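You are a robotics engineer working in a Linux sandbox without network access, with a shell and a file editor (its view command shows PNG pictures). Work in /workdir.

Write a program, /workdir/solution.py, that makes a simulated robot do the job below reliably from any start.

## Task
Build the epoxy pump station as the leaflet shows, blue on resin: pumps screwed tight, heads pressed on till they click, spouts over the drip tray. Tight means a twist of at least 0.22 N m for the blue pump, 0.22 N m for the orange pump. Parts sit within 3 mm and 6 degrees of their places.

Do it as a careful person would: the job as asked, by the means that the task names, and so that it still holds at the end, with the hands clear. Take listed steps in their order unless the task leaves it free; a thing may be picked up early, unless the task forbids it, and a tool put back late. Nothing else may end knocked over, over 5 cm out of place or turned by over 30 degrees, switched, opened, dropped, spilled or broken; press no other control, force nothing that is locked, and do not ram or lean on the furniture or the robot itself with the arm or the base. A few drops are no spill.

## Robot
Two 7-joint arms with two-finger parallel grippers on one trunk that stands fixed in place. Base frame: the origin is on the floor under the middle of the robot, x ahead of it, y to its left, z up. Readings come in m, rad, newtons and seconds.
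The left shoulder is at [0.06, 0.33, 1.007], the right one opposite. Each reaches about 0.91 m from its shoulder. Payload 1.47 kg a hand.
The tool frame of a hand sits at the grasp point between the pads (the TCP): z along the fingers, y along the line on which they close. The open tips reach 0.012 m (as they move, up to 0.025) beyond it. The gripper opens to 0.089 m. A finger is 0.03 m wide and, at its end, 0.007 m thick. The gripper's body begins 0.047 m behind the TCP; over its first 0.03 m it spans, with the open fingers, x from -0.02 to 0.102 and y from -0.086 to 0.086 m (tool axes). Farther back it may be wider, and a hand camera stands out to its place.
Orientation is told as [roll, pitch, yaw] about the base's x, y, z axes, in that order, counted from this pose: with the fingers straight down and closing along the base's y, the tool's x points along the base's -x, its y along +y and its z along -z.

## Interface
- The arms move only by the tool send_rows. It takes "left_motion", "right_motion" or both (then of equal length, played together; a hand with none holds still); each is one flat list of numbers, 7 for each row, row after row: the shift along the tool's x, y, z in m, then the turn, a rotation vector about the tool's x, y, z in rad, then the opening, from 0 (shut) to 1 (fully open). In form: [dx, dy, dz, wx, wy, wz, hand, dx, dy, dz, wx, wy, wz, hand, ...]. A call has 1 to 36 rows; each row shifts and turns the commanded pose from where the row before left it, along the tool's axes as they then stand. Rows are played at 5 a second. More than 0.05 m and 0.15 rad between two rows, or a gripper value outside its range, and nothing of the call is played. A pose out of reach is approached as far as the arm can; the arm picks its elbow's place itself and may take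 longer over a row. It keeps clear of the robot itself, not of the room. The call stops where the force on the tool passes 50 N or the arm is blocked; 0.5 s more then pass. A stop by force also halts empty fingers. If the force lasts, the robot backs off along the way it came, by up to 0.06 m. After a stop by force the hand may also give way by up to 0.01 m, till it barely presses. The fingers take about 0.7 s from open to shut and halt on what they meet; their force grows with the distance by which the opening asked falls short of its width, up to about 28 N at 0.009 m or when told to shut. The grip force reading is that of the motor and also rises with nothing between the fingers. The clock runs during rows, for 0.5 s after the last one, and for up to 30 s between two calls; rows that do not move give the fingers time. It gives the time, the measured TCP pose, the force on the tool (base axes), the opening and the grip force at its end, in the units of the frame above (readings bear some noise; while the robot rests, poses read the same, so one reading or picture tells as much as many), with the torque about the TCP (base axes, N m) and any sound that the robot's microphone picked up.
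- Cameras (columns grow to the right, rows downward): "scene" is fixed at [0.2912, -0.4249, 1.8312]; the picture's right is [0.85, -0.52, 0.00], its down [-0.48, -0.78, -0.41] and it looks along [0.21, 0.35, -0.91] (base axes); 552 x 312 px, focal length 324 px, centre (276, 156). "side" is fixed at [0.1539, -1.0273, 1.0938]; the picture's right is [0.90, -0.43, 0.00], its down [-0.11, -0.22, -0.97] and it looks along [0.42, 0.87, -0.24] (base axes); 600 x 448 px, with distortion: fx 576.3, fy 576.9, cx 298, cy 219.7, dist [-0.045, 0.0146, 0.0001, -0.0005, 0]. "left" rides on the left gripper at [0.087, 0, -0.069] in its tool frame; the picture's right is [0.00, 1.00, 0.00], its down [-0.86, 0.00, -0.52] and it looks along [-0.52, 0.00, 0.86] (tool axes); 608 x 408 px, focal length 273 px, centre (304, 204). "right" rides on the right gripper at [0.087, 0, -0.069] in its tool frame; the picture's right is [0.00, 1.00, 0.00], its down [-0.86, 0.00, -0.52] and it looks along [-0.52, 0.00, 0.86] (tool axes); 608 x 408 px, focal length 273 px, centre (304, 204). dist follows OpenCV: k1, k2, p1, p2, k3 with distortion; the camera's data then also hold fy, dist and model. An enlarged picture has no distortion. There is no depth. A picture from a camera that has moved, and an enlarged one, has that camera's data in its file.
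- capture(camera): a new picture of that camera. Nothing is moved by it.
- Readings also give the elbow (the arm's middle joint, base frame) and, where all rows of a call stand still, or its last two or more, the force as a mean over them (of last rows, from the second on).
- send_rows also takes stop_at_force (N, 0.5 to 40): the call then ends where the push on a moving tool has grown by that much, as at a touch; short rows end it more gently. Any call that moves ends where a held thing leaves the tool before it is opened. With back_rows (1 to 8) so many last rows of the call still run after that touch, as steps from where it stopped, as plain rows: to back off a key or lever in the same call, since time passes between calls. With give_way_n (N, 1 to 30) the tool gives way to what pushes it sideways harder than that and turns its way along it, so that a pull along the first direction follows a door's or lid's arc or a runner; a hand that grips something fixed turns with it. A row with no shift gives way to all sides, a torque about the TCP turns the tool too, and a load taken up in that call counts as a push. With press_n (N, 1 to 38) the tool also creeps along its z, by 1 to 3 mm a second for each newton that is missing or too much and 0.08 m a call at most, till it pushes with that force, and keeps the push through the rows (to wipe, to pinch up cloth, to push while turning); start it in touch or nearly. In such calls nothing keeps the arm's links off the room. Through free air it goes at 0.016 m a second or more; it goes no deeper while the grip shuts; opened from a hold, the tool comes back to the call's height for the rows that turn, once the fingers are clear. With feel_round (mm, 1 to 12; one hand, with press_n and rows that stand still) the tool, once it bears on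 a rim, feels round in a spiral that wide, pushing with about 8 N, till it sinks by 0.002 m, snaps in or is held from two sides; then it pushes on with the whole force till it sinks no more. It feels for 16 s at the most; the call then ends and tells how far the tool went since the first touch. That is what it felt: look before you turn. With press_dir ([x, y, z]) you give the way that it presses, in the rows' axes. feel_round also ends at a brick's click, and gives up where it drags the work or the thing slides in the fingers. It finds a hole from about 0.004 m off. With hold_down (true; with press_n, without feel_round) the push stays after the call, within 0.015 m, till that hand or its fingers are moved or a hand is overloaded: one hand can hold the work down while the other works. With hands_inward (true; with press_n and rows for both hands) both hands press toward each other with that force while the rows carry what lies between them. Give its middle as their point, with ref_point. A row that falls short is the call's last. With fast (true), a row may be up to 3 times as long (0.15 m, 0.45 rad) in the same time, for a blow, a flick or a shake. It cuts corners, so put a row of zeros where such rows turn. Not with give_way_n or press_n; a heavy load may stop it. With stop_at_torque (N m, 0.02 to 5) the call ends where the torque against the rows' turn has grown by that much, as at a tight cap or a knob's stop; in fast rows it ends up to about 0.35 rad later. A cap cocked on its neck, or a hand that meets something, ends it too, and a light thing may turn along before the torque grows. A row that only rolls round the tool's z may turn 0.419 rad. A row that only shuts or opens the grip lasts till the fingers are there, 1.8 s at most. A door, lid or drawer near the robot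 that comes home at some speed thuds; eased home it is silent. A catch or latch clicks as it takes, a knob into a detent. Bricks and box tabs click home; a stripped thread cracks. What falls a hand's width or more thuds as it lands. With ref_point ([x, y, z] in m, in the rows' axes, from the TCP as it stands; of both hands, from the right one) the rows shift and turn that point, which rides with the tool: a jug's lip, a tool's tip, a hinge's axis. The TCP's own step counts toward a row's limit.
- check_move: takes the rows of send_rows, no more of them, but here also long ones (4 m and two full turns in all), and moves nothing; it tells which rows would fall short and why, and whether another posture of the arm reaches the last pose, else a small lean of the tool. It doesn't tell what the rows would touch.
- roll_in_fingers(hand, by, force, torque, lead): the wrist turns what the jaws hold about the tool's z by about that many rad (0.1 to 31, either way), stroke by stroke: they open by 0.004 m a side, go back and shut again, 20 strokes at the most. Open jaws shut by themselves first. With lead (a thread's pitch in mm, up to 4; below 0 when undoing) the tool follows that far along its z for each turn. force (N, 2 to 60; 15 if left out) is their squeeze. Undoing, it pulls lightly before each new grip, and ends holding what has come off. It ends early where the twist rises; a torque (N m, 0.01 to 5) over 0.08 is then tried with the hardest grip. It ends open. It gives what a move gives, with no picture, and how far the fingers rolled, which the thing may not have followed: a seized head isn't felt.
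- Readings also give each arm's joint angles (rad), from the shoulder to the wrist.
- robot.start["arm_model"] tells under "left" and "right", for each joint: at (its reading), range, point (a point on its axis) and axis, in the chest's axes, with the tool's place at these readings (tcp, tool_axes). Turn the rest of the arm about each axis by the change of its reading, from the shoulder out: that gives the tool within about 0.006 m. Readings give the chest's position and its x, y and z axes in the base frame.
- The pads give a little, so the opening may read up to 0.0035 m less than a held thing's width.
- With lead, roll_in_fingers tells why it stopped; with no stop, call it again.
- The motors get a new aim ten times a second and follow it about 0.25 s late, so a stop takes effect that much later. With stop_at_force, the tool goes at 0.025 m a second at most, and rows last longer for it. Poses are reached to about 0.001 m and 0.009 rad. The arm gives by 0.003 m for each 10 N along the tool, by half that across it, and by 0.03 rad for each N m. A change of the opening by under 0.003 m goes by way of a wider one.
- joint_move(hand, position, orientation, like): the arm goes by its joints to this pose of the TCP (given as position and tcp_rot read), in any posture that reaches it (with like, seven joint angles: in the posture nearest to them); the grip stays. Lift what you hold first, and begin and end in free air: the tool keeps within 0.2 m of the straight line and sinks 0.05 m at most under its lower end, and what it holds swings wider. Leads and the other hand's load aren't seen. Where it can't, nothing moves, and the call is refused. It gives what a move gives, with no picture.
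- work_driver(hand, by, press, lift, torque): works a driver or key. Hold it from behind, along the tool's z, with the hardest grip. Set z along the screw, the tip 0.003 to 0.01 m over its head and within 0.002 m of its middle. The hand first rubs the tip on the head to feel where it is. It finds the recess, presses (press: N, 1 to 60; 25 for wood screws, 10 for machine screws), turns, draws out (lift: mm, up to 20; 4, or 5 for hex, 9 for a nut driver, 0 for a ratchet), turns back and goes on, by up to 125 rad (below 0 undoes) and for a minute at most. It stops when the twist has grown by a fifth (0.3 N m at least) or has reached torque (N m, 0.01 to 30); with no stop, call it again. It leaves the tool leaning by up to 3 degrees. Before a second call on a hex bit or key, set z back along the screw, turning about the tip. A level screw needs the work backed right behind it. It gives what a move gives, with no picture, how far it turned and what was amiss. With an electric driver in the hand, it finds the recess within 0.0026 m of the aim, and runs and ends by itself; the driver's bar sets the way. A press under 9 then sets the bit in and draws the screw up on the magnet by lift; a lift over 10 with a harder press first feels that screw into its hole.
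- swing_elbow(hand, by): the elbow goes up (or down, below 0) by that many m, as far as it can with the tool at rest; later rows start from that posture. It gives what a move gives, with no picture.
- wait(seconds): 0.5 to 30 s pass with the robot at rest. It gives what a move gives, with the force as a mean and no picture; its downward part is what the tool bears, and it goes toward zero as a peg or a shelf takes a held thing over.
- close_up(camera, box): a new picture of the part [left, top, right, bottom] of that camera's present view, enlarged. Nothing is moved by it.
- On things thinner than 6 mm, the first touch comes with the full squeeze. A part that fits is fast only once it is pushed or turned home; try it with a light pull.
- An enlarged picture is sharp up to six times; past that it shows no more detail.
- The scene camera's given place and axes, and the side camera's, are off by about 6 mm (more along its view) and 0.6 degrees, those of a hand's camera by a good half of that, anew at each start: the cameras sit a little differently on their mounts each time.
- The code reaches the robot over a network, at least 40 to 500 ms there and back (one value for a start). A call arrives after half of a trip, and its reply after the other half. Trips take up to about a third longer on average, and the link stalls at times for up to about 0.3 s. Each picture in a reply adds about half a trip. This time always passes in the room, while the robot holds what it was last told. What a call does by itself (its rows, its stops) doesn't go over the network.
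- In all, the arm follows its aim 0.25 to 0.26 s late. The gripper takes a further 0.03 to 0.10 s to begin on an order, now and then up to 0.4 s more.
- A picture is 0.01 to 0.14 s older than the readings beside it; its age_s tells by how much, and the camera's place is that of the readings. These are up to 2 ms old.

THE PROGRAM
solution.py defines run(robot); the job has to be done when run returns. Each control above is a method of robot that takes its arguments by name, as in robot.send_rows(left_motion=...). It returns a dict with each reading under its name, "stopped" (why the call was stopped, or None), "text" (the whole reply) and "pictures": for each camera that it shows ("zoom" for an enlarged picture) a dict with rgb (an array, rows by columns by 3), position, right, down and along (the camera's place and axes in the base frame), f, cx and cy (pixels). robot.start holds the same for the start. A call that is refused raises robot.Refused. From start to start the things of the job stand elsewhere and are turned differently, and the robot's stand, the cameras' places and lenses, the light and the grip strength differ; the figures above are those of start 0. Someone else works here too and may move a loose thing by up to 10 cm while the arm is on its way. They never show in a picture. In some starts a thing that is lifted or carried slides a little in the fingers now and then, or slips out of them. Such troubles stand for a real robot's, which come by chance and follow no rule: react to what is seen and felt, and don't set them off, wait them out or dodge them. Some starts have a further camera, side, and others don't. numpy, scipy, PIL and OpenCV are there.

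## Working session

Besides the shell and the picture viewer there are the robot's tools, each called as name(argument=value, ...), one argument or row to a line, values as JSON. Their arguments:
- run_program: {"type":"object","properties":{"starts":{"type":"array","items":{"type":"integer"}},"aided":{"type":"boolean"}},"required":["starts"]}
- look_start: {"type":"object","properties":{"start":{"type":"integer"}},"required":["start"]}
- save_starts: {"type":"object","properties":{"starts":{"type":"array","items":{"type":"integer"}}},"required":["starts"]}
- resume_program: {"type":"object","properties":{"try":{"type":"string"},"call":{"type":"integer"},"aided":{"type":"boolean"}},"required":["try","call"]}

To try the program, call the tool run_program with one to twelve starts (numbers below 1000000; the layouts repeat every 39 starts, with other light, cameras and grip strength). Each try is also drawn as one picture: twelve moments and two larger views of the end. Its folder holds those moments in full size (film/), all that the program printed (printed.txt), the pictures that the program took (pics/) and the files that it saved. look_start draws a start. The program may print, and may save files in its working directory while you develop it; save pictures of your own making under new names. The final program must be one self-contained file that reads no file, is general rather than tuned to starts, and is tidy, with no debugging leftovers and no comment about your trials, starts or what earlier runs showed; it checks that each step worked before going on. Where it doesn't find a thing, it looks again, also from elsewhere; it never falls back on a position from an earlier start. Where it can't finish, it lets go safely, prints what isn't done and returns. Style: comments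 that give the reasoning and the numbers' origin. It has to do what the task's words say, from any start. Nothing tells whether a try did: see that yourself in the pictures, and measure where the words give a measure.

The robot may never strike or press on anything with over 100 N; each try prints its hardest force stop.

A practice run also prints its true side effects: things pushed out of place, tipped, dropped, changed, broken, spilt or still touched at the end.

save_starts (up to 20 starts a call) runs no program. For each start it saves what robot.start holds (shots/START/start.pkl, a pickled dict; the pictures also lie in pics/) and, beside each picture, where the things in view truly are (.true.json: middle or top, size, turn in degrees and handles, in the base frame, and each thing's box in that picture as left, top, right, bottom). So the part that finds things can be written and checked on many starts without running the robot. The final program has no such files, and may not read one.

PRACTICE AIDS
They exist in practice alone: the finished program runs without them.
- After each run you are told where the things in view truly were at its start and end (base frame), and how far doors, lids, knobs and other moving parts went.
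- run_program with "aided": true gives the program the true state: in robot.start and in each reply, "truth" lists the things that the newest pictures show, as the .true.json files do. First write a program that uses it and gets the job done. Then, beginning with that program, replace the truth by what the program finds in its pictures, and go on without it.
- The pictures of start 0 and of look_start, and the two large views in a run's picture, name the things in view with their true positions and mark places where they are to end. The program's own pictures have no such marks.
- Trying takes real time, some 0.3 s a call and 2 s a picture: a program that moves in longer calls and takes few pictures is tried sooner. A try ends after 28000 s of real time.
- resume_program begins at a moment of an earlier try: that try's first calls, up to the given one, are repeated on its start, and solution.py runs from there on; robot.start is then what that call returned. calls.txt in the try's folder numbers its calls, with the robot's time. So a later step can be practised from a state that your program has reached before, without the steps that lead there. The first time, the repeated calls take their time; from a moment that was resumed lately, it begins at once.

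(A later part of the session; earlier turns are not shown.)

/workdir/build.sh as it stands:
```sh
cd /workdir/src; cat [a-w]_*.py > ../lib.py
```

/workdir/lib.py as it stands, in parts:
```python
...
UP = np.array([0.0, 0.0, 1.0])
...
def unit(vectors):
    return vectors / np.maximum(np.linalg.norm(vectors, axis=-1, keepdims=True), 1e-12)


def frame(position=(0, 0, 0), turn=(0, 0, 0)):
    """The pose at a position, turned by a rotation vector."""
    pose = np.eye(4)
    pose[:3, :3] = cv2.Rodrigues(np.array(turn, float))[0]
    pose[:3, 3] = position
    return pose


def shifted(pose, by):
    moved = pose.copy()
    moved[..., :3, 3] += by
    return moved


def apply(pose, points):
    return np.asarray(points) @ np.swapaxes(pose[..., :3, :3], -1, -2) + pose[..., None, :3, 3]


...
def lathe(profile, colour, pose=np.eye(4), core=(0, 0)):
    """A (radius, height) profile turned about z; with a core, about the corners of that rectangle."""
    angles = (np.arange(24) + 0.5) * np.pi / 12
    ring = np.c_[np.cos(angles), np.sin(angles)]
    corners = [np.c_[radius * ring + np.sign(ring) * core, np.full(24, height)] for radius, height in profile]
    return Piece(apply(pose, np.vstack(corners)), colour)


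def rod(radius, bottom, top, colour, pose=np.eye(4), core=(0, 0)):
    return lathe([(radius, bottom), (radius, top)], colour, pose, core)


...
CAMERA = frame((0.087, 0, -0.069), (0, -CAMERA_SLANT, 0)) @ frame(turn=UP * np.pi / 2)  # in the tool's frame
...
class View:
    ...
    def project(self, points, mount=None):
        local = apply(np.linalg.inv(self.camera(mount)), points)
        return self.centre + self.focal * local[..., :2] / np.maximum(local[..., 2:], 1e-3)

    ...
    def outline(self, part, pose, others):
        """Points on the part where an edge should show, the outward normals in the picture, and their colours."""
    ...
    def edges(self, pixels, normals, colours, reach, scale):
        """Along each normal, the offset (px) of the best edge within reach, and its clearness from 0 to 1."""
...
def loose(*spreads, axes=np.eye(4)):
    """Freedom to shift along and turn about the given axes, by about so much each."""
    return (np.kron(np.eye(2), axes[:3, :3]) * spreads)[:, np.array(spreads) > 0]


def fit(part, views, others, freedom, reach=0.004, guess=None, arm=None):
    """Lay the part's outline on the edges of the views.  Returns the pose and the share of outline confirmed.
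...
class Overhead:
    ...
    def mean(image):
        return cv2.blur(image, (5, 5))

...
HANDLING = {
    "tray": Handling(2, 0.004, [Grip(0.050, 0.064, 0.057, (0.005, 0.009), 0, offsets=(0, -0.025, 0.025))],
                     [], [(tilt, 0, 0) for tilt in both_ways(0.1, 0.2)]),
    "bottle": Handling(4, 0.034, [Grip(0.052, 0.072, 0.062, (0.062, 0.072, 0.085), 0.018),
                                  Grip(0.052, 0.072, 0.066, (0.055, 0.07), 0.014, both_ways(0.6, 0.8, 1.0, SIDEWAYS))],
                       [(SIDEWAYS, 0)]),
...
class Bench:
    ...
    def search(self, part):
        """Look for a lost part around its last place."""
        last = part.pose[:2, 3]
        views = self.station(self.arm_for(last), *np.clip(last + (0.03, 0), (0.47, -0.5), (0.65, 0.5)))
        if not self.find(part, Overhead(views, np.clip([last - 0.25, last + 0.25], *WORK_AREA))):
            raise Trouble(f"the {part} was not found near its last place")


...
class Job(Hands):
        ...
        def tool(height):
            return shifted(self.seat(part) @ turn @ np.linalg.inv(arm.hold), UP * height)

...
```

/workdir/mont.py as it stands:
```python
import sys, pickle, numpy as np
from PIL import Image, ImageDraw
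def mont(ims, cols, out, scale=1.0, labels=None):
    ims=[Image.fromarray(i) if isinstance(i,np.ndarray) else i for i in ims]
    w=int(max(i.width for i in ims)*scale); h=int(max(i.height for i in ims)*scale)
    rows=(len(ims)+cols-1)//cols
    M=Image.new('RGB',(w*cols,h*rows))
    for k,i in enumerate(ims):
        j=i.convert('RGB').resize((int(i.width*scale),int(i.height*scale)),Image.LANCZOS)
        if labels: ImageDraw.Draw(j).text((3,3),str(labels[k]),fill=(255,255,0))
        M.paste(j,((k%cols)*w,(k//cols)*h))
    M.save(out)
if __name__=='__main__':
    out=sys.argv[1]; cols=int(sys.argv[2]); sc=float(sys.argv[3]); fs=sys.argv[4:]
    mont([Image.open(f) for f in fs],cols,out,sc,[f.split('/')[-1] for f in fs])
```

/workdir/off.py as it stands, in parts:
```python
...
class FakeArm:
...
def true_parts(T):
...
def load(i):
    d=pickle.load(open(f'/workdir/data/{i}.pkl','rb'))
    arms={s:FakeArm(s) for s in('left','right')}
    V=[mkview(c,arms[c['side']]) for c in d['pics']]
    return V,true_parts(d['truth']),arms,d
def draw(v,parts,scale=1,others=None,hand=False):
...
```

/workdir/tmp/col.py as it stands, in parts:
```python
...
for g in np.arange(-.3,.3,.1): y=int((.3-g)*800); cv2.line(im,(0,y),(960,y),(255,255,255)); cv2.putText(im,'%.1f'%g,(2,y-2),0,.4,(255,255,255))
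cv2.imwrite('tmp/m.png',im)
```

```bash
cd /workdir && for s in 0 9 2 3; do echo "== $s"; grep -E 'EXP|snap' runs/023_start$s/printed.txt | sed -e 's/.*EXP //' -e 's/pump \[.*\]/p/' -e 's/gap [0-9.]* //' -e 's/  */ /g' -e 's/tcp z //' | grep -v -E "^(h 1[01]|h 9|turned cw [13]|turned ccw [0135]|pull [02]|above|waited)" | cut -c1-120; done
```

```text
== 0
variant 0 /workdir/runs/023_start0
h 8 945.6 F [ 0.5 -0.9 0.2] T [-2. -1. 2.] head [0.58, -0.024, 0.931] 179.0 1 [0.918, 0.943] p 69.0
h 7 944.8 F [0.4 0.4 2.2] T [-1. 2. 0.] head [0.581, -0.025, 0.93] 179.0 1 [0.917, 0.943] p 69.0
h 6 944.3 F [-0.3 0.7 2.7] T [ 0. -1. 1.] head [0.581, -0.025, 0.93] 179.0 1 [0.917, 0.942] p 69.0
h 5 942.2 F [-0.2 1.1 2.6] T [ 3. -2. 1.] head [0.58, -0.025, 0.928] 179.0 1 [0.915, 0.94] p 69.0
h 4 941.8 F [-0.5 0.6 2.4] T [3. 0. 1.] head [0.581, -0.025, 0.927] 179.0 1 [0.914, 0.94] p 69.0
h 3 941.3 F [-0.7 1.8 5.7] T [1. 4. 2.] head [0.581, -0.025, 0.927] 179.0 1 [0.914, 0.94] p 69.0
h 2 940.9 F [-0.4 1.5 6.8] T [3. 4. 1.] head [0.581, -0.024, 0.926] 179.0 1 [0.913, 0.939] p 69.0
h 1 940.1 F [-0.7 1.5 9.5] T [ 6. 4. -4.] head [0.581, -0.024, 0.926] 179.0 1 [0.912, 0.939] p 69.0
[ 407.8 c204] send_rows {} stopped: None ['heard: snap']
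h -0 936.6 F [0.5 0.5 7.7] T [-1. 2. -3.] head [0.581, -0.025, 0.922] 179.0 2 [0.909, 0.935] p 69.0
released 974.9 F [ 0.2 0.4 -0.4] T [-1. -2. -1.] head [0.581, -0.023, 0.922] 179.0 1 [0.909, 0.934] p 69.0
pressed on top 956.9 F [-1.7 -0.7 11.9] T [-3. 6. 0.] head [0.582, -0.023, 0.92] 179.0 0 [0.908, 0.933] p 69.0
after press 975.7 F [-0.1 0.4 -0.8] T [-4. -4. 4.] head [0.581, -0.023, 0.92] 179.0 0 [0.908, 0.933] p 69.0
regripped 936.6 F [ 0.6 -0.2 -0.2] T [ 2. -2. 3.] head [0.58, -0.023, 0.921] 179.0 0 [0.908, 0.933] p 69.0
turned cw 0 936.5 F [-0.2 -0.2 0.7] T [2. 0. 2.] head [0.581, -0.023, 0.921] 178.0 0 [0.908, 0.933] p 68.0
turned cw 2 936.6 F [0.4 0. 1. ] T [3. 1. 4.] head [0.583, -0.023, 0.921] 174.0 0 [0.909, 0.933] p 68.0
turned cw 4 936.5 F [-0.1 0.1 -0.7] T [-2. -3. 2.] head [0.585, -0.023, 0.921] 170.0 0 [0.909, 0.933] p 68.0
turned ccw 2 936.5 F [-0.5 0.3 -0.2] T [ 1. 0. -1.] head [0.582, -0.023, 0.921] 175.0 0 [0.908, 0.933] p 70.0
turned ccw 4 936.5 F [ 0.2 -0.3 -0.5] T [-3. -4. -1.] head [0.58, -0.023, 0.921] 180.0 0 [0.908, 0.933] p 71.0
turned ccw 6 936.6 F [ 0.2 0.2 -0.4] T [-3. 0. -2.] head [0.578, -0.023, 0.921] -177.0 0 [0.909, 0.933] p 70.0
pull 1 939.1 F [ 0. 0.3 -1. ] T [ 1. 1. -1.] head [0.578, -0.023, 0.923] -177.0 0 [0.911, 0.935] p 70.0
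pull 3 941.9 F [ 0.9 -0.4 -1.3] T [-2. -1. 0.] head [0.578, -0.023, 0.926] -177.0 0 [0.914, 0.938] p 70.0
end 981.9 F [-0.7 -0.7 1.7] T [-2. 0. 3.] head [0.579, -0.023, 0.921] -177.0 0 [0.909, 0.933] p 70.0
== 9
variant 1 /workdir/runs/023_start9
h 8 947.5 F [ 0.2 -1.1 -0.4] T [ 3. -1. -1.] head [0.572, -0.054, 0.929] -95.0 5 [0.913, 0.945] p -30.0
h 7 945.9 F [ 0. -0.6 2.2] T [-1. 2. 1.] head [0.571, -0.054, 0.928] -95.0 5 [0.912, 0.943] p -30.0
h 6 945.4 F [-0.7 -0.4 2.2] T [6. 2. 1.] head [0.572, -0.055, 0.927] -95.0 6 [0.911, 0.943] p -30.0
h 5 943.3 F [-0.9 0.6 3.2] T [2. 1. 2.] head [0.572, -0.055, 0.925] -95.0 6 [0.909, 0.941] p -30.0
h 4 943.3 F [-1.5 -0.6 3.9] T [ 4. 2. -3.] head [0.572, -0.055, 0.925] -95.0 6 [0.909, 0.941] p -30.0
h 3 942.7 F [-0.7 -0.6 5.4] T [-3. 5. 0.] head [0.572, -0.055, 0.924] -95.0 5 [0.908, 0.94] p -30.0
h 2 942.5 F [-3. -0.2 7. ] T [-2. 1. 0.] head [0.572, -0.055, 0.924] -95.0 5 [0.909, 0.94] p -30.0
h 1 941.3 F [-2.5 -0.6 9.4] T [-1. 5. 0.] head [0.571, -0.055, 0.923] -95.0 4 [0.908, 0.938] p -30.0
h -0 938.0 F [-0.1 0.5 7.7] T [ 0. -1. 4.] head [0.571, -0.054, 0.921] -95.0 3 [0.907, 0.935] p -30.0
[ 342.9 c206] send_rows {} stopped: None ['heard: snap']
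h -1 936.8 F [ 0.3 -0.9 8.6] T [-3. 0. -2.] head [0.571, -0.055, 0.92] -95.0 3 [0.906, 0.934] p -30.0
released 975.8 F [ 0.7 0.6 -0.4] T [ 0. -1. 3.] head [0.571, -0.055, 0.92] -95.0 2 [0.906, 0.934] p -30.0
pressed on top 956.7 F [-1.5 -1. 15. ] T [ 4. 14. 2.] head [0.572, -0.055, 0.92] -95.0 0 [0.908, 0.932] p -30.0
after press 975.8 F [0.1 0.2 0.1] T [ 1. -1. 1.] head [0.571, -0.055, 0.92] -95.0 0 [0.908, 0.933] p -30.0
regripped 937.2 F [ 0.1 1.1 -0.5] T [-2. -4. -2.] head [0.571, -0.055, 0.921] -95.0 0 [0.908, 0.933] p -30.0
turned cw 0 937.1 F [ 0.6 -0.8 2.5] T [-3. 2. 2.] head [0.572, -0.054, 0.921] -97.0 0 [0.909, 0.933] p -31.0
turned cw 2 937.4 F [ 0.6 -0.1 0.5] T [-2. -2. 1.] head [0.573, -0.053, 0.921] -101.0 0 [0.909, 0.933] p -31.0
turned cw 4 937.3 F [-1.3 -0.2 0. ] T [-1. -1. 4.] head [0.573, -0.051, 0.921] -105.0 0 [0.909, 0.933] p -31.0
turned ccw 2 937.2 F [ 0.1 1.3 -0.4] T [ 1. -1. -2.] head [0.572, -0.054, 0.921] -99.0 1 [0.909, 0.933] p -29.0
turned ccw 4 937.4 F [-1.5 0.3 -0.2] T [ 0. -1. -1.] head [0.573, -0.056, 0.921] -95.0 1 [0.909, 0.934] p -29.0
turned ccw 6 937.4 F [ 0.7 0.1 -0.1] T [-2. 1. 2.] head [0.572, -0.058, 0.921] -91.0 1 [0.909, 0.934] p -29.0
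pull 1 940.0 F [-0.4 0.4 -0.8] T [ 4. 0. -2.] head [0.572, -0.058, 0.924] -91.0 1 [0.911, 0.936] p -29.0
pull 3 943.4 F [ 0. 0.6 -0.7] T [-1. 0. 0.] head [0.573, -0.057, 0.927] -91.0 1 [0.915, 0.94] p -29.0
end 980.9 F [-0.5 0.5 -0.4] T [ 1. -2. 0.] head [0.571, -0.057, 0.92] -92.0 0 [0.908, 0.933] p -30.0
== 2
variant 2 /workdir/runs/023_start2
h 8 948.8 F [-1.4 -1. 1.9] T [ 1. 2. -2.] head [0.582, -0.024, 0.93] -96.0 1 [0.918, 0.943] p 35.0
h 7 948.0 F [ 0.6 -0.4 2.5] T [ 4. -3. 0.] head [0.582, -0.025, 0.929] -96.0 1 [0.917, 0.942] p 35.0
h 6 947.2 F [-0.8 -0.6 3.3] T [ 2. -2. 2.] head [0.582, -0.025, 0.929] -96.0 1 [0.916, 0.941] p 35.0
h 5 945.8 F [ 0.3 -0.2 2.5] T [ 1. -6. -3.] head [0.582, -0.025, 0.927] -96.0 1 [0.915, 0.939] p 35.0
h 4 945.4 F [-1. 1.2 4.4] T [-1. -4. 2.] head [0.582, -0.025, 0.927] -96.0 1 [0.914, 0.939] p 35.0
h 3 944.6 F [-0.1 0.2 5.3] T [0. 0. 2.] head [0.583, -0.025, 0.926] -96.0 1 [0.914, 0.939] p 35.0
h 2 944.2 F [0.2 0.1 7.3] T [-1. -4. 0.] head [0.582, -0.025, 0.926] -96.0 1 [0.913, 0.938] p 35.0
released 980.9 F [-0.3 -0.3 0.3] T [ 0. 0. -2.] head [0.582, -0.025, 0.926] -96.0 1 [0.914, 0.938] p 35.0
[ 383.2 c212] send_rows {'stop_at_force': 20} stopped: None ['heard: snap']
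pressed on top 956.6 F [-2.5 -0.3 10.6] T [ 6. 11. 4.] head [0.583, -0.025, 0.92] -96.0 0 [0.908, 0.932] p 35.0
after press 982.1 F [-0.2 -0.6 -0.3] T [1. 0. 3.] head [0.582, -0.025, 0.92] -96.0 0 [0.908, 0.933] p 35.0
regripped 938.3 F [0.2 0.8 0.4] T [ 1. 4. -1.] head [0.582, -0.024, 0.921] -96.0 0 [0.908, 0.933] p 35.0
turned cw 0 938.4 F [-0.5 -0.3 0.3] T [-2. 1. -1.] head [0.583, -0.024, 0.921] -98.0 0 [0.908, 0.933] p 34.0
turned cw 2 939.1 F [-0.5 -0.7 0.4] T [-2. 2. -1.] head [0.583, -0.022, 0.921] -102.0 0 [0.909, 0.933] p 34.0
turned cw 4 938.4 F [-0.6 0. -0.4] T [ 2. -2. 2.] head [0.583, -0.02, 0.921] -106.0 0 [0.909, 0.933] p 34.0
turned ccw 2 939.3 F [-1.1 0.5 0.1] T [-1. 2. -4.] head [0.582, -0.022, 0.922] -100.0 0 [0.91, 0.934] p 36.0
turned ccw 4 939.0 F [-0.3 -0.5 0.4] T [ 1. 0. -4.] head [0.582, -0.024, 0.921] -96.0 0 [0.909, 0.933] p 36.0
turned ccw 6 938.6 F [ 0. -0.5 0.5] T [ 1. 0. -1.] head [0.582, -0.026, 0.921] -92.0 0 [0.909, 0.933] p 36.0
pull 1 942.0 F [ 0. -0.1 0.2] T [ 2. -1. 1.] head [0.582, -0.026, 0.924] -92.0 0 [0.912, 0.936] p 36.0
pull 3 944.6 F [ 0.5 -0.3 -0.8] T [2. 0. 0.] head [0.582, -0.026, 0.927] -92.0 0 [0.915, 0.939] p 36.0
end 983.2 F [ 0.6 -0.7 -0.2] T [-3. -2. -3.] head [0.582, -0.026, 0.921] -93.0 0 [0.909, 0.933] p 36.0
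== 3
variant 3 /workdir/runs/023_start3
h 8 952.0 F [-0.7 0.7 3.4] T [-3. 1. 0.] head [0.466, -0.082, 0.928] 3.0 2 [0.915, 0.942] p -30.0
h 7 951.4 F [-0.8 -1. 3.5] T [-3. 5. -2.] head [0.467, -0.082, 0.927] 3.0 2 [0.914, 0.941] p -30.0
h 6 949.4 F [0.1 1.1 4.7] T [ 0. -4. 1.] head [0.466, -0.083, 0.926] 3.0 2 [0.913, 0.939] p -30.0
h 5 948.9 F [-0.2 0.3 4.9] T [-2. -3. 4.] head [0.467, -0.082, 0.925] 3.0 2 [0.912, 0.938] p -30.0
h 4 948.6 F [0.2 0.5 6.2] T [3. 0. 0.] head [0.467, -0.083, 0.925] 3.0 2 [0.912, 0.938] p -30.0
released 986.8 F [-1. -0.2 1. ] T [ 0. -1. -1.] head [0.467, -0.083, 0.925] 3.0 2 [0.912, 0.938] p -30.0
[ 424.2 c199] send_rows {'stop_at_force': 20} stopped: None ['heard: snap']
pressed on top 956.6 F [-2.1 -1.8 14.3] T [-5. 8. 5.] head [0.467, -0.082, 0.92] 3.0 0 [0.908, 0.933] p -30.0
after press 989.4 F [0.5 0.1 0.1] T [-1. -3. 4.] head [0.467, -0.082, 0.92] 3.0 0 [0.908, 0.933] p -29.0
regripped 944.1 F [-0.1 -0.1 -0.4] T [ 0. 2. -5.] head [0.466, -0.082, 0.921] 3.0 0 [0.908, 0.933] p -29.0
turned cw 0 944.3 F [-0.7 -0.2 1.2] T [-3. 2. 2.] head [0.466, -0.081, 0.921] 2.0 0 [0.909, 0.933] p -31.0
turned cw 2 944.3 F [-0.1 -0.4 -0.4] T [-1. 0. 1.] head [0.464, -0.082, 0.921] -3.0 0 [0.909, 0.933] p -31.0
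turned cw 4 944.4 F [-0.3 0. 0.2] T [-4. 4. 2.] head [0.463, -0.082, 0.921] -6.0 0 [0.909, 0.933] p -31.0
turned ccw 2 944.4 F [ 0.1 -0.8 0.2] T [-1. 5. -2.] head [0.465, -0.082, 0.921] -1.0 0 [0.909, 0.933] p -28.0
turned ccw 4 944.3 F [-0.5 0.4 -0.6] T [ 0. 1. -1.] head [0.467, -0.082, 0.921] 3.0 0 [0.909, 0.933] p -28.0
turned ccw 6 944.5 F [-1. 0.5 0.6] T [-2. 3. 0.] head [0.47, -0.082, 0.921] 7.0 1 [0.909, 0.934] p -29.0
pull 1 946.9 F [-0.6 -0.5 -1.1] T [ 1. 0. -2.] head [0.47, -0.082, 0.924] 8.0 0 [0.911, 0.936] p -29.0
pull 3 950.3 F [ 0.6 -0.2 -1. ] T [ 0. 0. -1.] head [0.47, -0.082, 0.927] 8.0 0 [0.915, 0.939] p -29.0
end 984.5 F [0. 0.2 0.4] T [-2. 2. 0.] head [0.468, -0.082, 0.921] 7.0 1 [0.908, 0.933] p -29.0
```

```bash
cd /workdir && ls runs/022_start44/pics | wc -l; ls runs/022_start44/pics | sed -n '100,108p'; f=$(ls runs/022_start44/pics/*zoom*.json | tail -1); cat $f | head -c 700; echo; sed -n '343,349p' runs/022_start44/calls.txt; du -sh runs; df -h . | tail -1; cat off.py | head -40
```

```text
212
156_zoom.png
161_zoom.json
161_zoom.png
163_zoom.json
163_zoom.png
165_zoom.json
165_zoom.png
171_zoom.json
171_zoom.png
{"position": [0.647, 0.0263, 1.1406], "right": [0.7627, -0.6468, -0.0024], "down": [-0.6266, -0.7397, 0.2455], "along": [-0.1605, -0.1857, -0.9694], "f": 435.2, "cx": 166.1, "cy": 296.4, "age_s": 0.028}
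343 743.8 s send_rows
344 745.3 s send_rows
345 745.5 s close_up
346 751.0 s send_rows
347 751.2 s close_up
348 753.1 s send_rows
349 753.3 s close_up
2.3G	runs
/dev/vda        252G  4.5G   77G   6% /
"offline helpers"
import pickle, numpy as np, cv2, time
from lib import *
import lib
from mont import mont
np.set_printoptions(precision=2,suppress=True,linewidth=200)
class FakeArm:
    def __init__(s,side): s.side=side; s.mount=np.zeros(6); s.white=None
def mkview(c,arm):
    arm.pose=c['tool']; arm.gap=c['gap']
    if arm.white is None: arm.white=bench_colour(c['rgb'])
    v=View(c,arm); v.tag=c['tag']; v.raw=c['rgb']; return v
def true_parts(T):
    out=[]
    for t in T:
        n=t['name']; yaw=np.radians(t.get('yaw',0)); c=np.array(t['centre'])
        col='blue' if ('blue' in n or 'resin' in n) else 'orange'
        if n=='pump stand': p=Part('stand','',stand_shape())
        elif n=='steel drip tray': p=Part('tray','',tray_shape())
        elif n.endswith('dispenser bottle'): p=Part('bottle',col,bottle_shape(col))
        elif n=='dip tube': p=Part('tube','',tube_shape())
        elif n.endswith('pump'): p=Part('pump',col,pump_shape(col))
        elif n.endswith('pump head'): p=Part('head',col,head_shape(col)); c=c-0.0255*np.array([np.sin(yaw),-np.cos(yaw),0])
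        else: continue
        p.pose=frame([c[0],c[1],t['foot_top_z'][0]],UP*yaw); p.t=t; out.append(p)
    return out
def load(i):
    d=pickle.load(open(f'/workdir/data/{i}.pkl','rb'))
    arms={s:FakeArm(s) for s in('left','right')}
    V=[mkview(c,arms[c['side']]) for c in d['pics']]
    return V,true_parts(d['truth']),arms,d
def draw(v,parts,scale=1,others=None,hand=False):
    im=cv2.resize(np.ascontiguousarray(v.raw),None,fx=scale,fy=scale,interpolation=cv2.INTER_CUBIC)
    for p in parts:
        pts,n,col=v.outline(p,p.pose,[o for o in (others or parts) if o is not p])
        if not len(pts): continue
        for u in v.project(apply(p.pose,pts)):
            cv2.circle(im,tuple(np.round(((u+.5)*scale-.5)*16).astype(int)),12,(0,255,0),-1,cv2.LINE_AA,4)
    if hand:
        for pc in v.hand[1]:
```

```bash
cd /workdir && cat > off2.py <<'E'
"views of logged runs"
import re, json, glob, pickle, numpy as np, cv2
from off import *
from PIL import Image
def rview(run, call, arm, gap):
    f=glob.glob(f'{run}/pics/{call:03d}_*.png')[0]
    c=json.load(open(f[:-4]+'.json')); c['rgb']=np.array(Image.open(f).convert('RGB'))
    given=frame(c['position']); given[:3,:3]=np.c_[c['right'],c['down'],c['along']]
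    arm.pose=given@np.linalg.inv(CAMERA); arm.gap=gap
    v=View(c,arm); v.raw=c['rgb']; return v
def arms_of(run):
    st=pickle.load(open(run+'/stock.pkl','rb')); arms={}
    for s,m,w in zip(('left','right'),st['mounts'],st['whites']):
        a=FakeArm(s); a.mount=m; a.white=w; arms[s]=a
    return arms
def standing(run):
    "first two confirms of each part, with the true pose"
    lay=int(run.split('start')[1])%39
    T=true_parts(pickle.load(open(f'data/{lay}.pkl','rb'))['truth']); arms=arms_of(run)
    out=[]; left=0; seen=set()
    for l in open(run+'/printed.txt'):
        m=re.search(r'PLAN (.*?) fallen 0 cost \S+ (left|right) w \S+ tool \[(.*?)\]',l)
        if m: name,side,tool=m[1],m[2],np.array(m[3].split(),float)/1000; left=2*(name not in seen); seen.add(name); continue
        m=re.search(r' c(\d+)\]\s+confirm (.*?) f\d+ shown ([\d.]+)',l)
        if m and left and m[2]==name and float(m[3])>0.5:
            left-=1; kind=name.split()[-1]
            p=min((p for p in T if p.kind==kind),key=lambda p:np.linalg.norm(p.pose[:2,3]-tool[:2]))
            out.append((p,rview(run,int(m[1]),arms[side],HANDLING[kind].grips[0].opening),[o for o in T if o is not p],left))
    return out
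E
sh build.sh; OMP_NUM_THREADS=1 python - <<'E'
from off2 import *
import collections
res=collections.defaultdict(list); ims=[]
for run in sorted(glob.glob('runs/022_*')):
    if '48' in run: continue
    for p,v,o,k in standing(run):
        pose,sh=fit(p,[v],o,loose(.003,.003,.005,0,0,.03),0.004)
        pose2,sh2=fit(p,[v],o,loose(.003,.003,0,0,0,.03),0.004)
        res[p.kind,k].append([*(pose[:3,3]-p.pose[:3,3])*1000,sh,*(pose2[:2,3]-p.pose[:2,3])*1000,sh2])
        if p.kind=='tray' and k==1 and len(ims)<3: ims.append(draw(v,[replace(p,pose=pose2)],1.5))
for k,r in sorted(res.items()): r=np.array(r); print(k,len(r),'mean',r.mean(0),'sd',r.std(0))
mont(ims[:2],2,'tmp/m.png')
E
```

```text
Traceback (most recent call last):
  File "<stdin>", line 6, in <module>
  File "/workdir/off2.py", line 28, in standing
    out.append((p,rview(run,int(m[1]),arms[side],HANDLING[kind].grips[0].opening),[o for o in T if o is not p],left))
                  ~~~~~^^^^^^^^^^^^^^^^^^^^^^^^^^^^^^^^^^^^^^^^^^^^^^^^^^^^^^^^^^
  File "/workdir/off2.py", line 6, in rview
    f=glob.glob(f'{run}/pics/{call:03d}_*.png')[0]
      ~~~~~~~~~~~~~~~~~~~~~~~~~~~~~~~~~~~~~~~~~^^^
IndexError: list index out of range
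```

View /workdir/tmp/m.png

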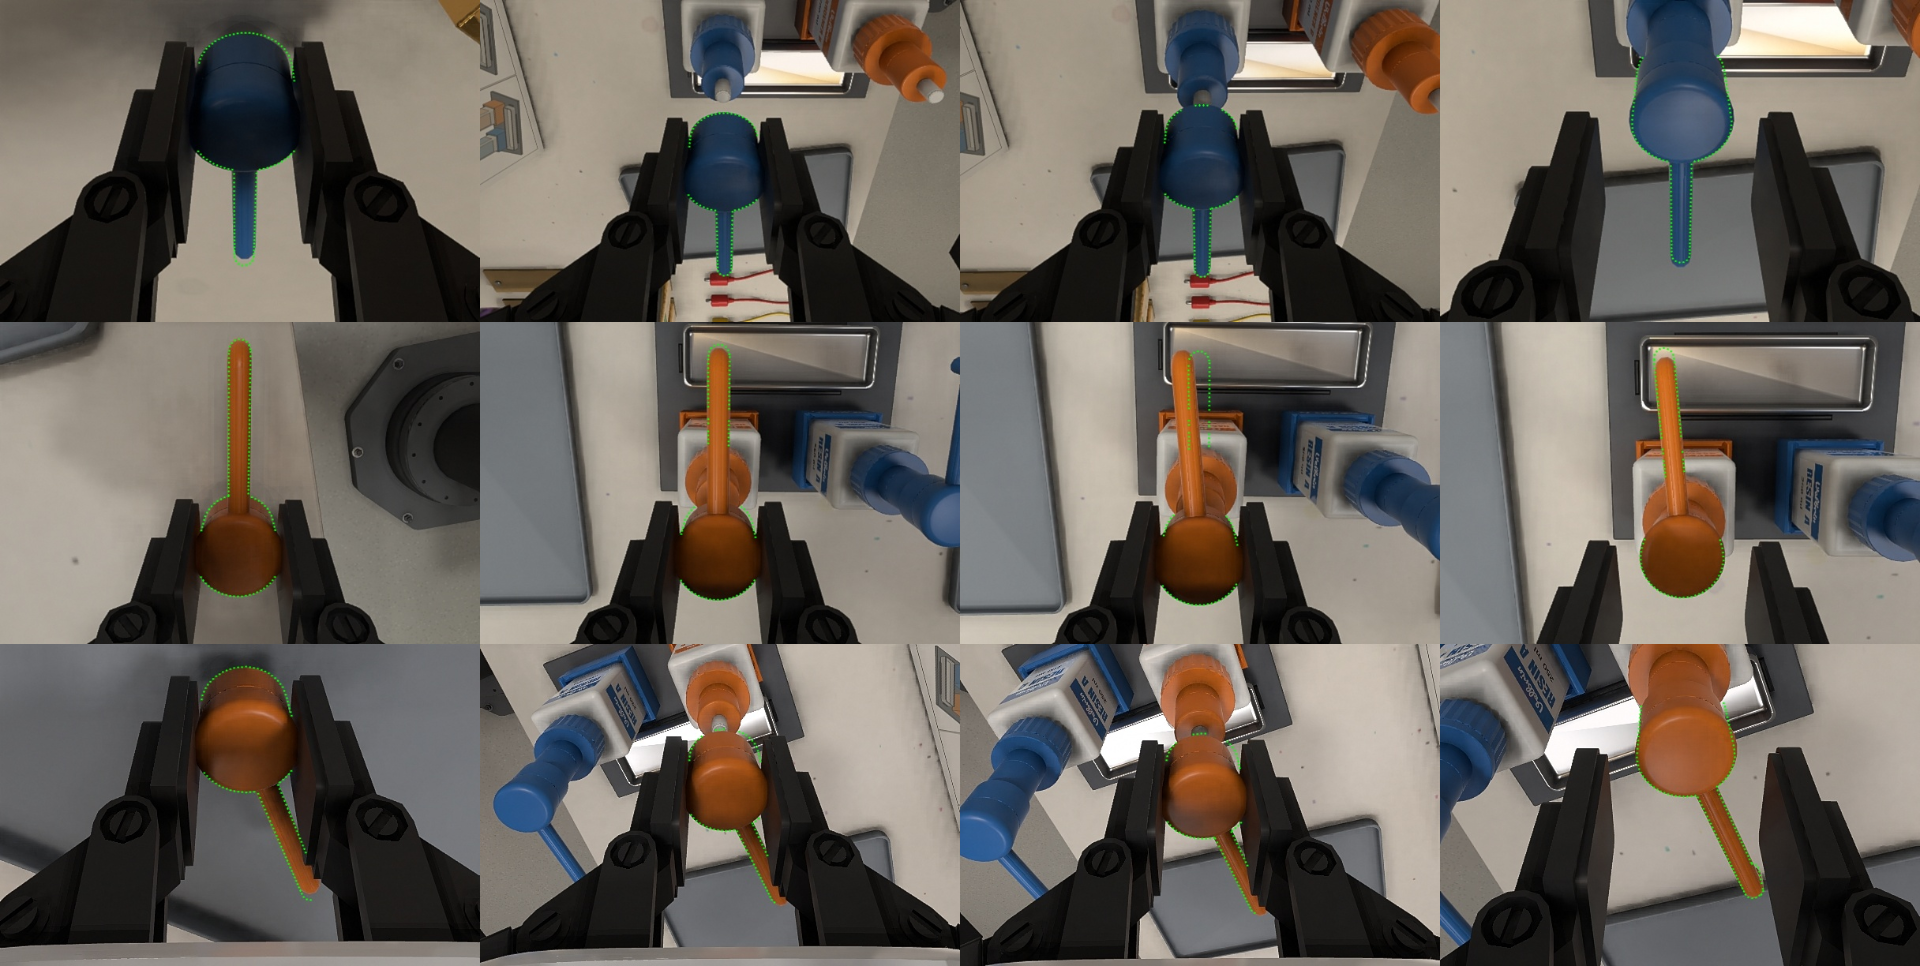

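```bash
cd /workdir && ls runs/022_start39/pics | grep png | tr '\n' ' ' | cut -c1-900; echo; grep -E "confirm" runs/022_start39/printed.txt | head -3 | cut -c1-60; grep -n -E "close_up|capture" runs/022_start39/calls.txt | sed -n '26,30p'; grep -c -E "close_up|capture" runs/022_start39/calls.txt
```

```text
000_left.png 000_right.png 000_scene.png 000_side.png 009_left.png 012_left.png 014_left.png 017_left.png 019_left.png 021_left.png 024_left.png 026_left.png 028_left.png 033_right.png 036_right.png 038_right.png 041_right.png 043_right.png 045_right.png 048_right.png 050_right.png 052_right.png 055_zoom.png 057_zoom.png 060_zoom.png 062_zoom.png 068_zoom.png 070_zoom.png 073_zoom.png 075_zoom.png 081_zoom.png 085_zoom.png 090_right.png 093_right.png 096_right.png 102_zoom.png 108_zoom.png 110_zoom.png 116_zoom.png 118_left.png 120_left.png 126_zoom.png 129_zoom.png 131_zoom.png 137_zoom.png 139_left.png 142_left.png 148_zoom.png 154_zoom.png 157_zoom.png 162_zoom.png 164_zoom.png 166_zoom.png 172_zoom.png 175_zoom.png 177_zoom.png 183_zoom.png 185_zoom.png 187_zoom.png 193_zoom.png 196_zoom.png 198_zoom.png 205_zoom.png 207_zoom.png 209_zoom.png 217_zoom.png 220_zoom.png 223_zoom.png 23

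[ 186.2 c66]   confirm tray f1 shown 0.78 moved [-0.5 -0.3 -
[ 190.4 c69]   confirm tray f2 shown 0.81 moved [ 0.  -0.  -
[ 202.3 c76]   confirm stand f5 shown 0.77 moved [-0.  -0.3 
61:61 142.5 s close_up
66:66 186.6 s close_up
69:69 190.8 s close_up
74:74 198.0 s capture
76:76 202.6 s capture
102
```

```bash
cd /workdir && python - <<'E'
s=open('off2.py').read()
s=s.replace("    f=glob.glob(f'{run}/pics/{call:03d}_*.png')[0]\n","""    calls=[int(l.split()[0]) for l in open(run+'/calls.txt') if 'close_up' in l or 'capture' in l]
    files=sorted((f for f in glob.glob(f'{run}/pics/*.png') if '/000_' not in f),key=lambda f:int(f.split('/')[-1].split('_')[0]))
    assert len(calls)==len(files),(len(calls),len(files))
    f=files[calls.index(call)]
""")
open('off2.py','w').write(s)
E
cat > tmp/t1.py <<'E'
from off2 import *
import collections
res=collections.defaultdict(list); ims=[]
for run in sorted(glob.glob('runs/022_*')):
    if '48' in run: continue
    for p,v,o,k in standing(run):
        pose,sh=fit(p,[v],o,loose(.003,.003,.005,0,0,.03),0.004)
        pose2,sh2=fit(p,[v],o,loose(.003,.003,0,0,0,.03),0.004)
        res[p.kind,k].append([*(pose[:3,3]-p.pose[:3,3])*1000,sh,*(pose2[:2,3]-p.pose[:2,3])*1000,sh2])
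        if p.kind=='tray' and k==1 and len(ims)<3: ims.append(draw(v,[replace(p,pose=pose2)],1.5))
for k,r in sorted(res.items()): r=np.array(r); print(k,len(r),'mean',r.mean(0),'sd',r.std(0))
mont(ims[:2],2,'tmp/m.png')
E
PYTHONPATH=. OMP_NUM_THREADS=1 python tmp/t1.py
```

```text
Traceback (most recent call last):
  File "/workdir/tmp/t1.py", line 1, in <module>
    from off2 import *
  File "/workdir/off2.py", line 2, in <module>
    import re, json, glob, pickle, numpy as np, cv2
ModuleNotFoundError: No module named 'cv2'
```

```bash
cd /workdir && OMP_NUM_THREADS=1 python - < tmp/t1.py
```

```text
('bottle', 0) 22 mean [-0.42  0.21 -0.37  0.84 -0.31  0.2   0.87] sd [0.53 0.62 0.35 0.04 0.52 0.69 0.04]
('bottle', 1) 22 mean [-0.38  0.27 -0.32  0.87 -0.3   0.25  0.88] sd [0.52 0.63 0.34 0.04 0.5  0.68 0.04]
('head', 0) 21 mean [-0.55  0.01 -0.69  0.86 -0.51 -0.02  0.86] sd [0.89 1.05 0.86 0.04 0.73 0.79 0.05]
('head', 1) 22 mean [-0.47  0.09 -0.64  0.85 -0.46  0.04  0.86] sd [0.87 0.98 1.23 0.04 0.75 0.7  0.04]
('pump', 0) 22 mean [-0.18  0.2   0.31  0.92 -0.28  0.2   0.92] sd [0.73 0.65 0.26 0.02 0.76 0.68 0.02]
('pump', 1) 22 mean [-0.13  0.23  0.35  0.92 -0.25  0.2   0.92] sd [0.75 0.64 0.32 0.01 0.78 0.67 0.01]
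('tray', 0) 11 mean [-0.78  0.27 -1.91  0.77 -0.58  0.23  0.59] sd [0.82 0.64 0.59 0.05 0.35 0.63 0.08]
('tray', 1) 11 mean [-0.55 -0.19 -3.25  0.79 -0.44  0.13  0.51] sd [0.56 0.92 0.73 0.02 0.49 0.53 0.06]
('tube', 0) 22 mean [-0.6   0.51 -0.29  0.83 -0.41  0.48  0.83] sd [0.68 0.59 0.27 0.02 0.59 0.61 0.02]
('tube', 1) 22 mean [-0.44  0.33 -0.15  0.84 -0.38  0.32  0.84] sd [0.62 0.5  0.25 0.03 0.6  0.51 0.03]
```

View /workdir/tmp/m.png

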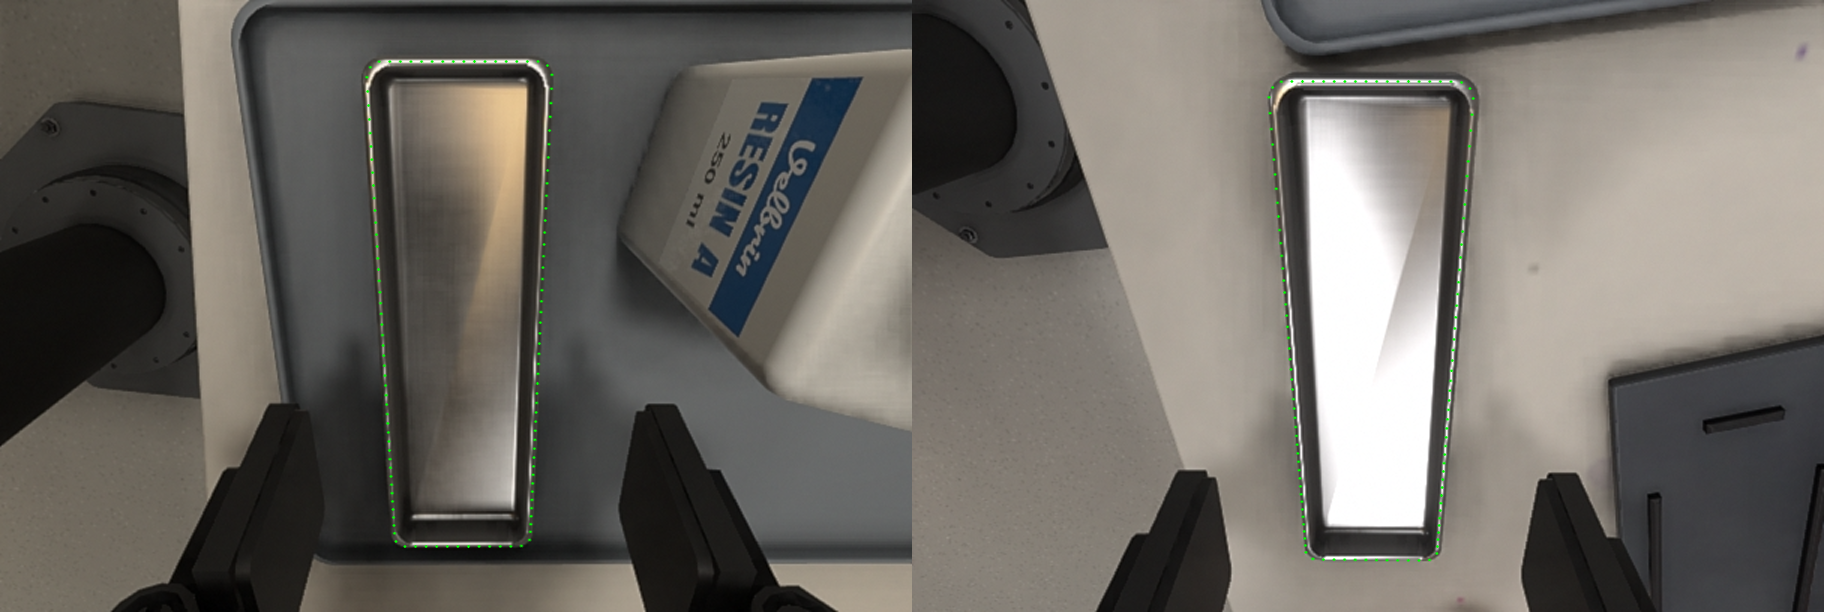

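```bash
cd /workdir && cat > tmp/t2.py <<'E'
from off2 import *
from scipy.optimize import least_squares
data={}
for run in sorted(glob.glob('runs/022_*')):
    if '48' in run: continue
    for p,v,o,k in standing(run):
        if p.kind in('tray','head'): data.setdefault(p.kind,[]).append([p,v,o])
def tray(t,c): return [rod(0.005, 0, t[3]-0.0005, None, core=(0.075, 0.02)), rod(t[2], t[3]-0.0005, t[3], "line", core=(t[0]-t[2], t[1]-t[2]))]
def head(t,c):
    S=frame((0,0,t[4]),(np.pi/2,0,0))
    return [lathe([(t[0],0),(t[1],0.0233-t[2]),(t[1]-t[2]*.3,0.0233-t[2]*.3),(t[1]-t[2],0.0233)],c), rod(t[3],0.01,t[5]-0.0004,c,S), rod(t[3]-0.0001,t[6],t[4],c,frame((0,-t[5],0)))]
def sd(hullpx,q):
    ring=cv2.convexHull(hullpx.astype(np.float32),returnPoints=False).ravel(); P=hullpx[ring]; n=unit((np.roll(P,-1,0)-P)@[[0,-1],[1,0]])
    return (q@n.T-np.sum(P*n,1)).max(1)
for kind,f,t in (('tray',tray,np.array([0.0789,0.024,0.004,0.016])),('head',head,np.array([0.0133,0.0133,0.002,0.0031,0.0176,0.062,0.0082]))):
    D=data[kind]
    for it in range(4):
        obs=[];shs=[]
        for p,v,o in D:
            p.pieces=f(t,p.colour); p.pose,sh=fit(p,[v],o,loose(.003,.003,0,0,0,.03),0.003); shs.append(sh)
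            pts,n,col=v.outline(p,p.pose,o); px=v.project(apply(p.pose,pts)); sc=v.focal/np.linalg.norm(p.pose[:3,3]-v.given[:3,3])
            off,cl=v.edges(px,n,col,0.0015,sc); q=px+off[:,None]*n
            own=np.argmin([np.abs((pts@pc.planes[:,:3].T+pc.planes[:,3]).max(1))+(0 if pc.colour else 9) for pc in p.pieces],0)
            obs.append((q[cl>.7],own[cl>.7],sc))
        def res(x):
            pcs=f(x[:len(t)]/1000,'blue'); out=[]
            for i,((p,v,o),(q,own,sc)) in enumerate(zip(D,obs)):
                d=x[len(t)+3*i:][:3]/1000; P=shifted(p.pose@frame(turn=UP*d[2]*10),[d[0],d[1],0]); r=np.zeros(len(q))
                for k in set(own): r[own==k]=sd(v.project(apply(P,pcs[k].corners)),q[own==k])/sc*1000
                out.append(r)
            return np.concatenate(out+[(x[:len(t)]-t*1000)*0.3])
        n=[len(o[0]) for o in obs]; S=np.zeros((sum(n)+len(t),len(t)+3*len(D)),bool); S[:,:len(t)]=1
        for i,a in enumerate(np.cumsum([0]+n[:-1])): S[a:a+n[i],len(t)+3*i:len(t)+3*i+3]=1
        r=least_squares(res,np.r_[t*1000,np.zeros(3*len(D))],jac_sparsity=S,loss='cauchy',f_scale=0.25,diff_step=None,max_nfev=12)
        t=r.x[:len(t)]/1000; print(kind,it,t*1000,'mad',np.median(abs(r.fun)).round(3),'shown',np.mean(shs).round(2))
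    z=[(fit(p,[v],o,loose(.005,.005,.005,0,0,.03),0.003)[0][2,3]-p.pose[2,3])*1000 for p,v,o in D]; print('z',np.mean(z),np.std(z))
    if kind=='head': mont([draw(v,[p],1) for p,v,o in D[1:36:6]],3,'tmp/m.png')
E
time OMP_NUM_THREADS=1 python - < tmp/t2.py
```

```text
tray 0 [78.83 23.61  4.   15.4 ] mad 0.149 shown 0.55
tray 1 [78.83 23.62  4.05 15.24] mad 0.089 shown 0.83
tray 2 [78.82 23.61  4.08 15.27] mad 0.091 shown 0.83
tray 3 [78.8  23.6   4.09 15.34] mad 0.09 shown 0.83
z -0.003647567531037878 0.27156188048506036
head 0 [13.35 13.92  2.71  3.26 17.57 62.36  8.18] mad 0.104 shown 0.83
head 1 [13.29 13.97  2.72  3.26 17.63 62.52  8.1 ] mad 0.094 shown 0.88
head 2 [13.26 13.95  2.67  3.26 17.61 62.73  8.08] mad 0.092 shown 0.88
head 3 [13.26 13.97  2.63  3.25 17.59 62.79  8.09] mad 0.092 shown 0.88
z 0.04030106537297675 0.4603314232036931
real	1m51.086s
user	1m39.056s
sys	0m0.925s
```

View /workdir/tmp/m.png

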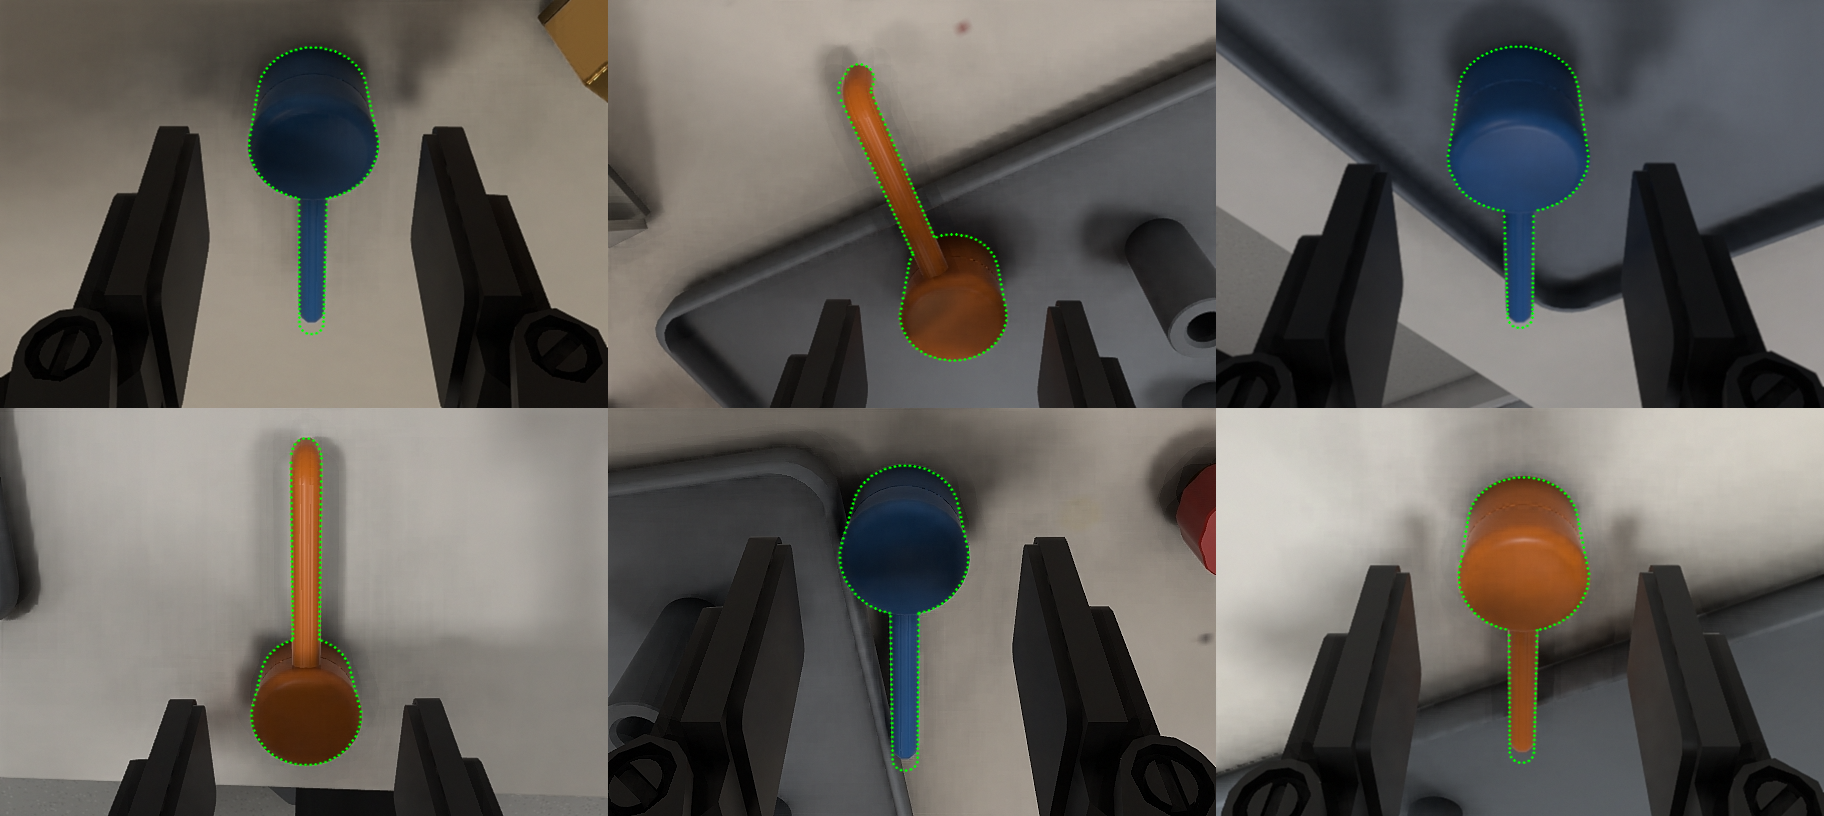

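```bash
cd /workdir && python - <<'E'
s=open('tmp/t2.py').read()
a=s.index("    return [lathe([(t[0],0)"); b=s.index("def sd(")
s=s[:a]+"""    N=frame((0,-t[5],t[4]),(np.pi/2+t[7]*30,0,0)); r=t[3]; q=t[8]
    return [lathe([(t[0],0),(t[1],0.0233-t[2]),(t[1]-t[2]*.3,0.0233-t[2]*.3),(t[1]-t[2],0.0233)],c), rod(t[3],0.01,t[5],c,S), lathe([(r*.7,-r*.7),(r,0),(q,t[6]),(q*.5,t[6]+t[9])],c,N)]
"""+s[b:]
s=s.replace("('tray',tray,np.array([0.0789,0.024,0.004,0.016])),","").replace("np.array([0.0133,0.0133,0.002,0.0031,0.0176,0.062,0.0082]))):","np.array([0.01326,0.01397,0.0026,0.00325,0.0176,0.057,0.009,0.033,0.003,0.0015])),):").replace("0.0015,sc)","0.002,sc)").replace("*0.3])","*0.1])")
open('tmp/t2.py','w').write(s)
E
time OMP_NUM_THREADS=1 python - < tmp/t2.py
```

```text
head 0 [13.22 13.96  2.57  3.26 17.62 57.07  8.97 32.98  3.37  1.5 ] mad 0.09 shown 0.89
head 1 [13.18 13.92  2.4   3.25 17.46 57.48  9.1  32.93  3.46  1.5 ] mad 0.091 shown 0.89
head 2 [13.16 13.92  2.27  3.27 17.4  57.76  9.37 32.9   3.4   1.51] mad 0.086 shown 0.9
head 3 [13.13 13.9   2.24  3.26 17.26 57.9   9.57 32.9   3.31  1.52] mad 0.085 shown 0.91
z -0.02363745624827572 0.45965620357981013
real	1m40.777s
user	1m30.936s
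sys	0m0.922s
```

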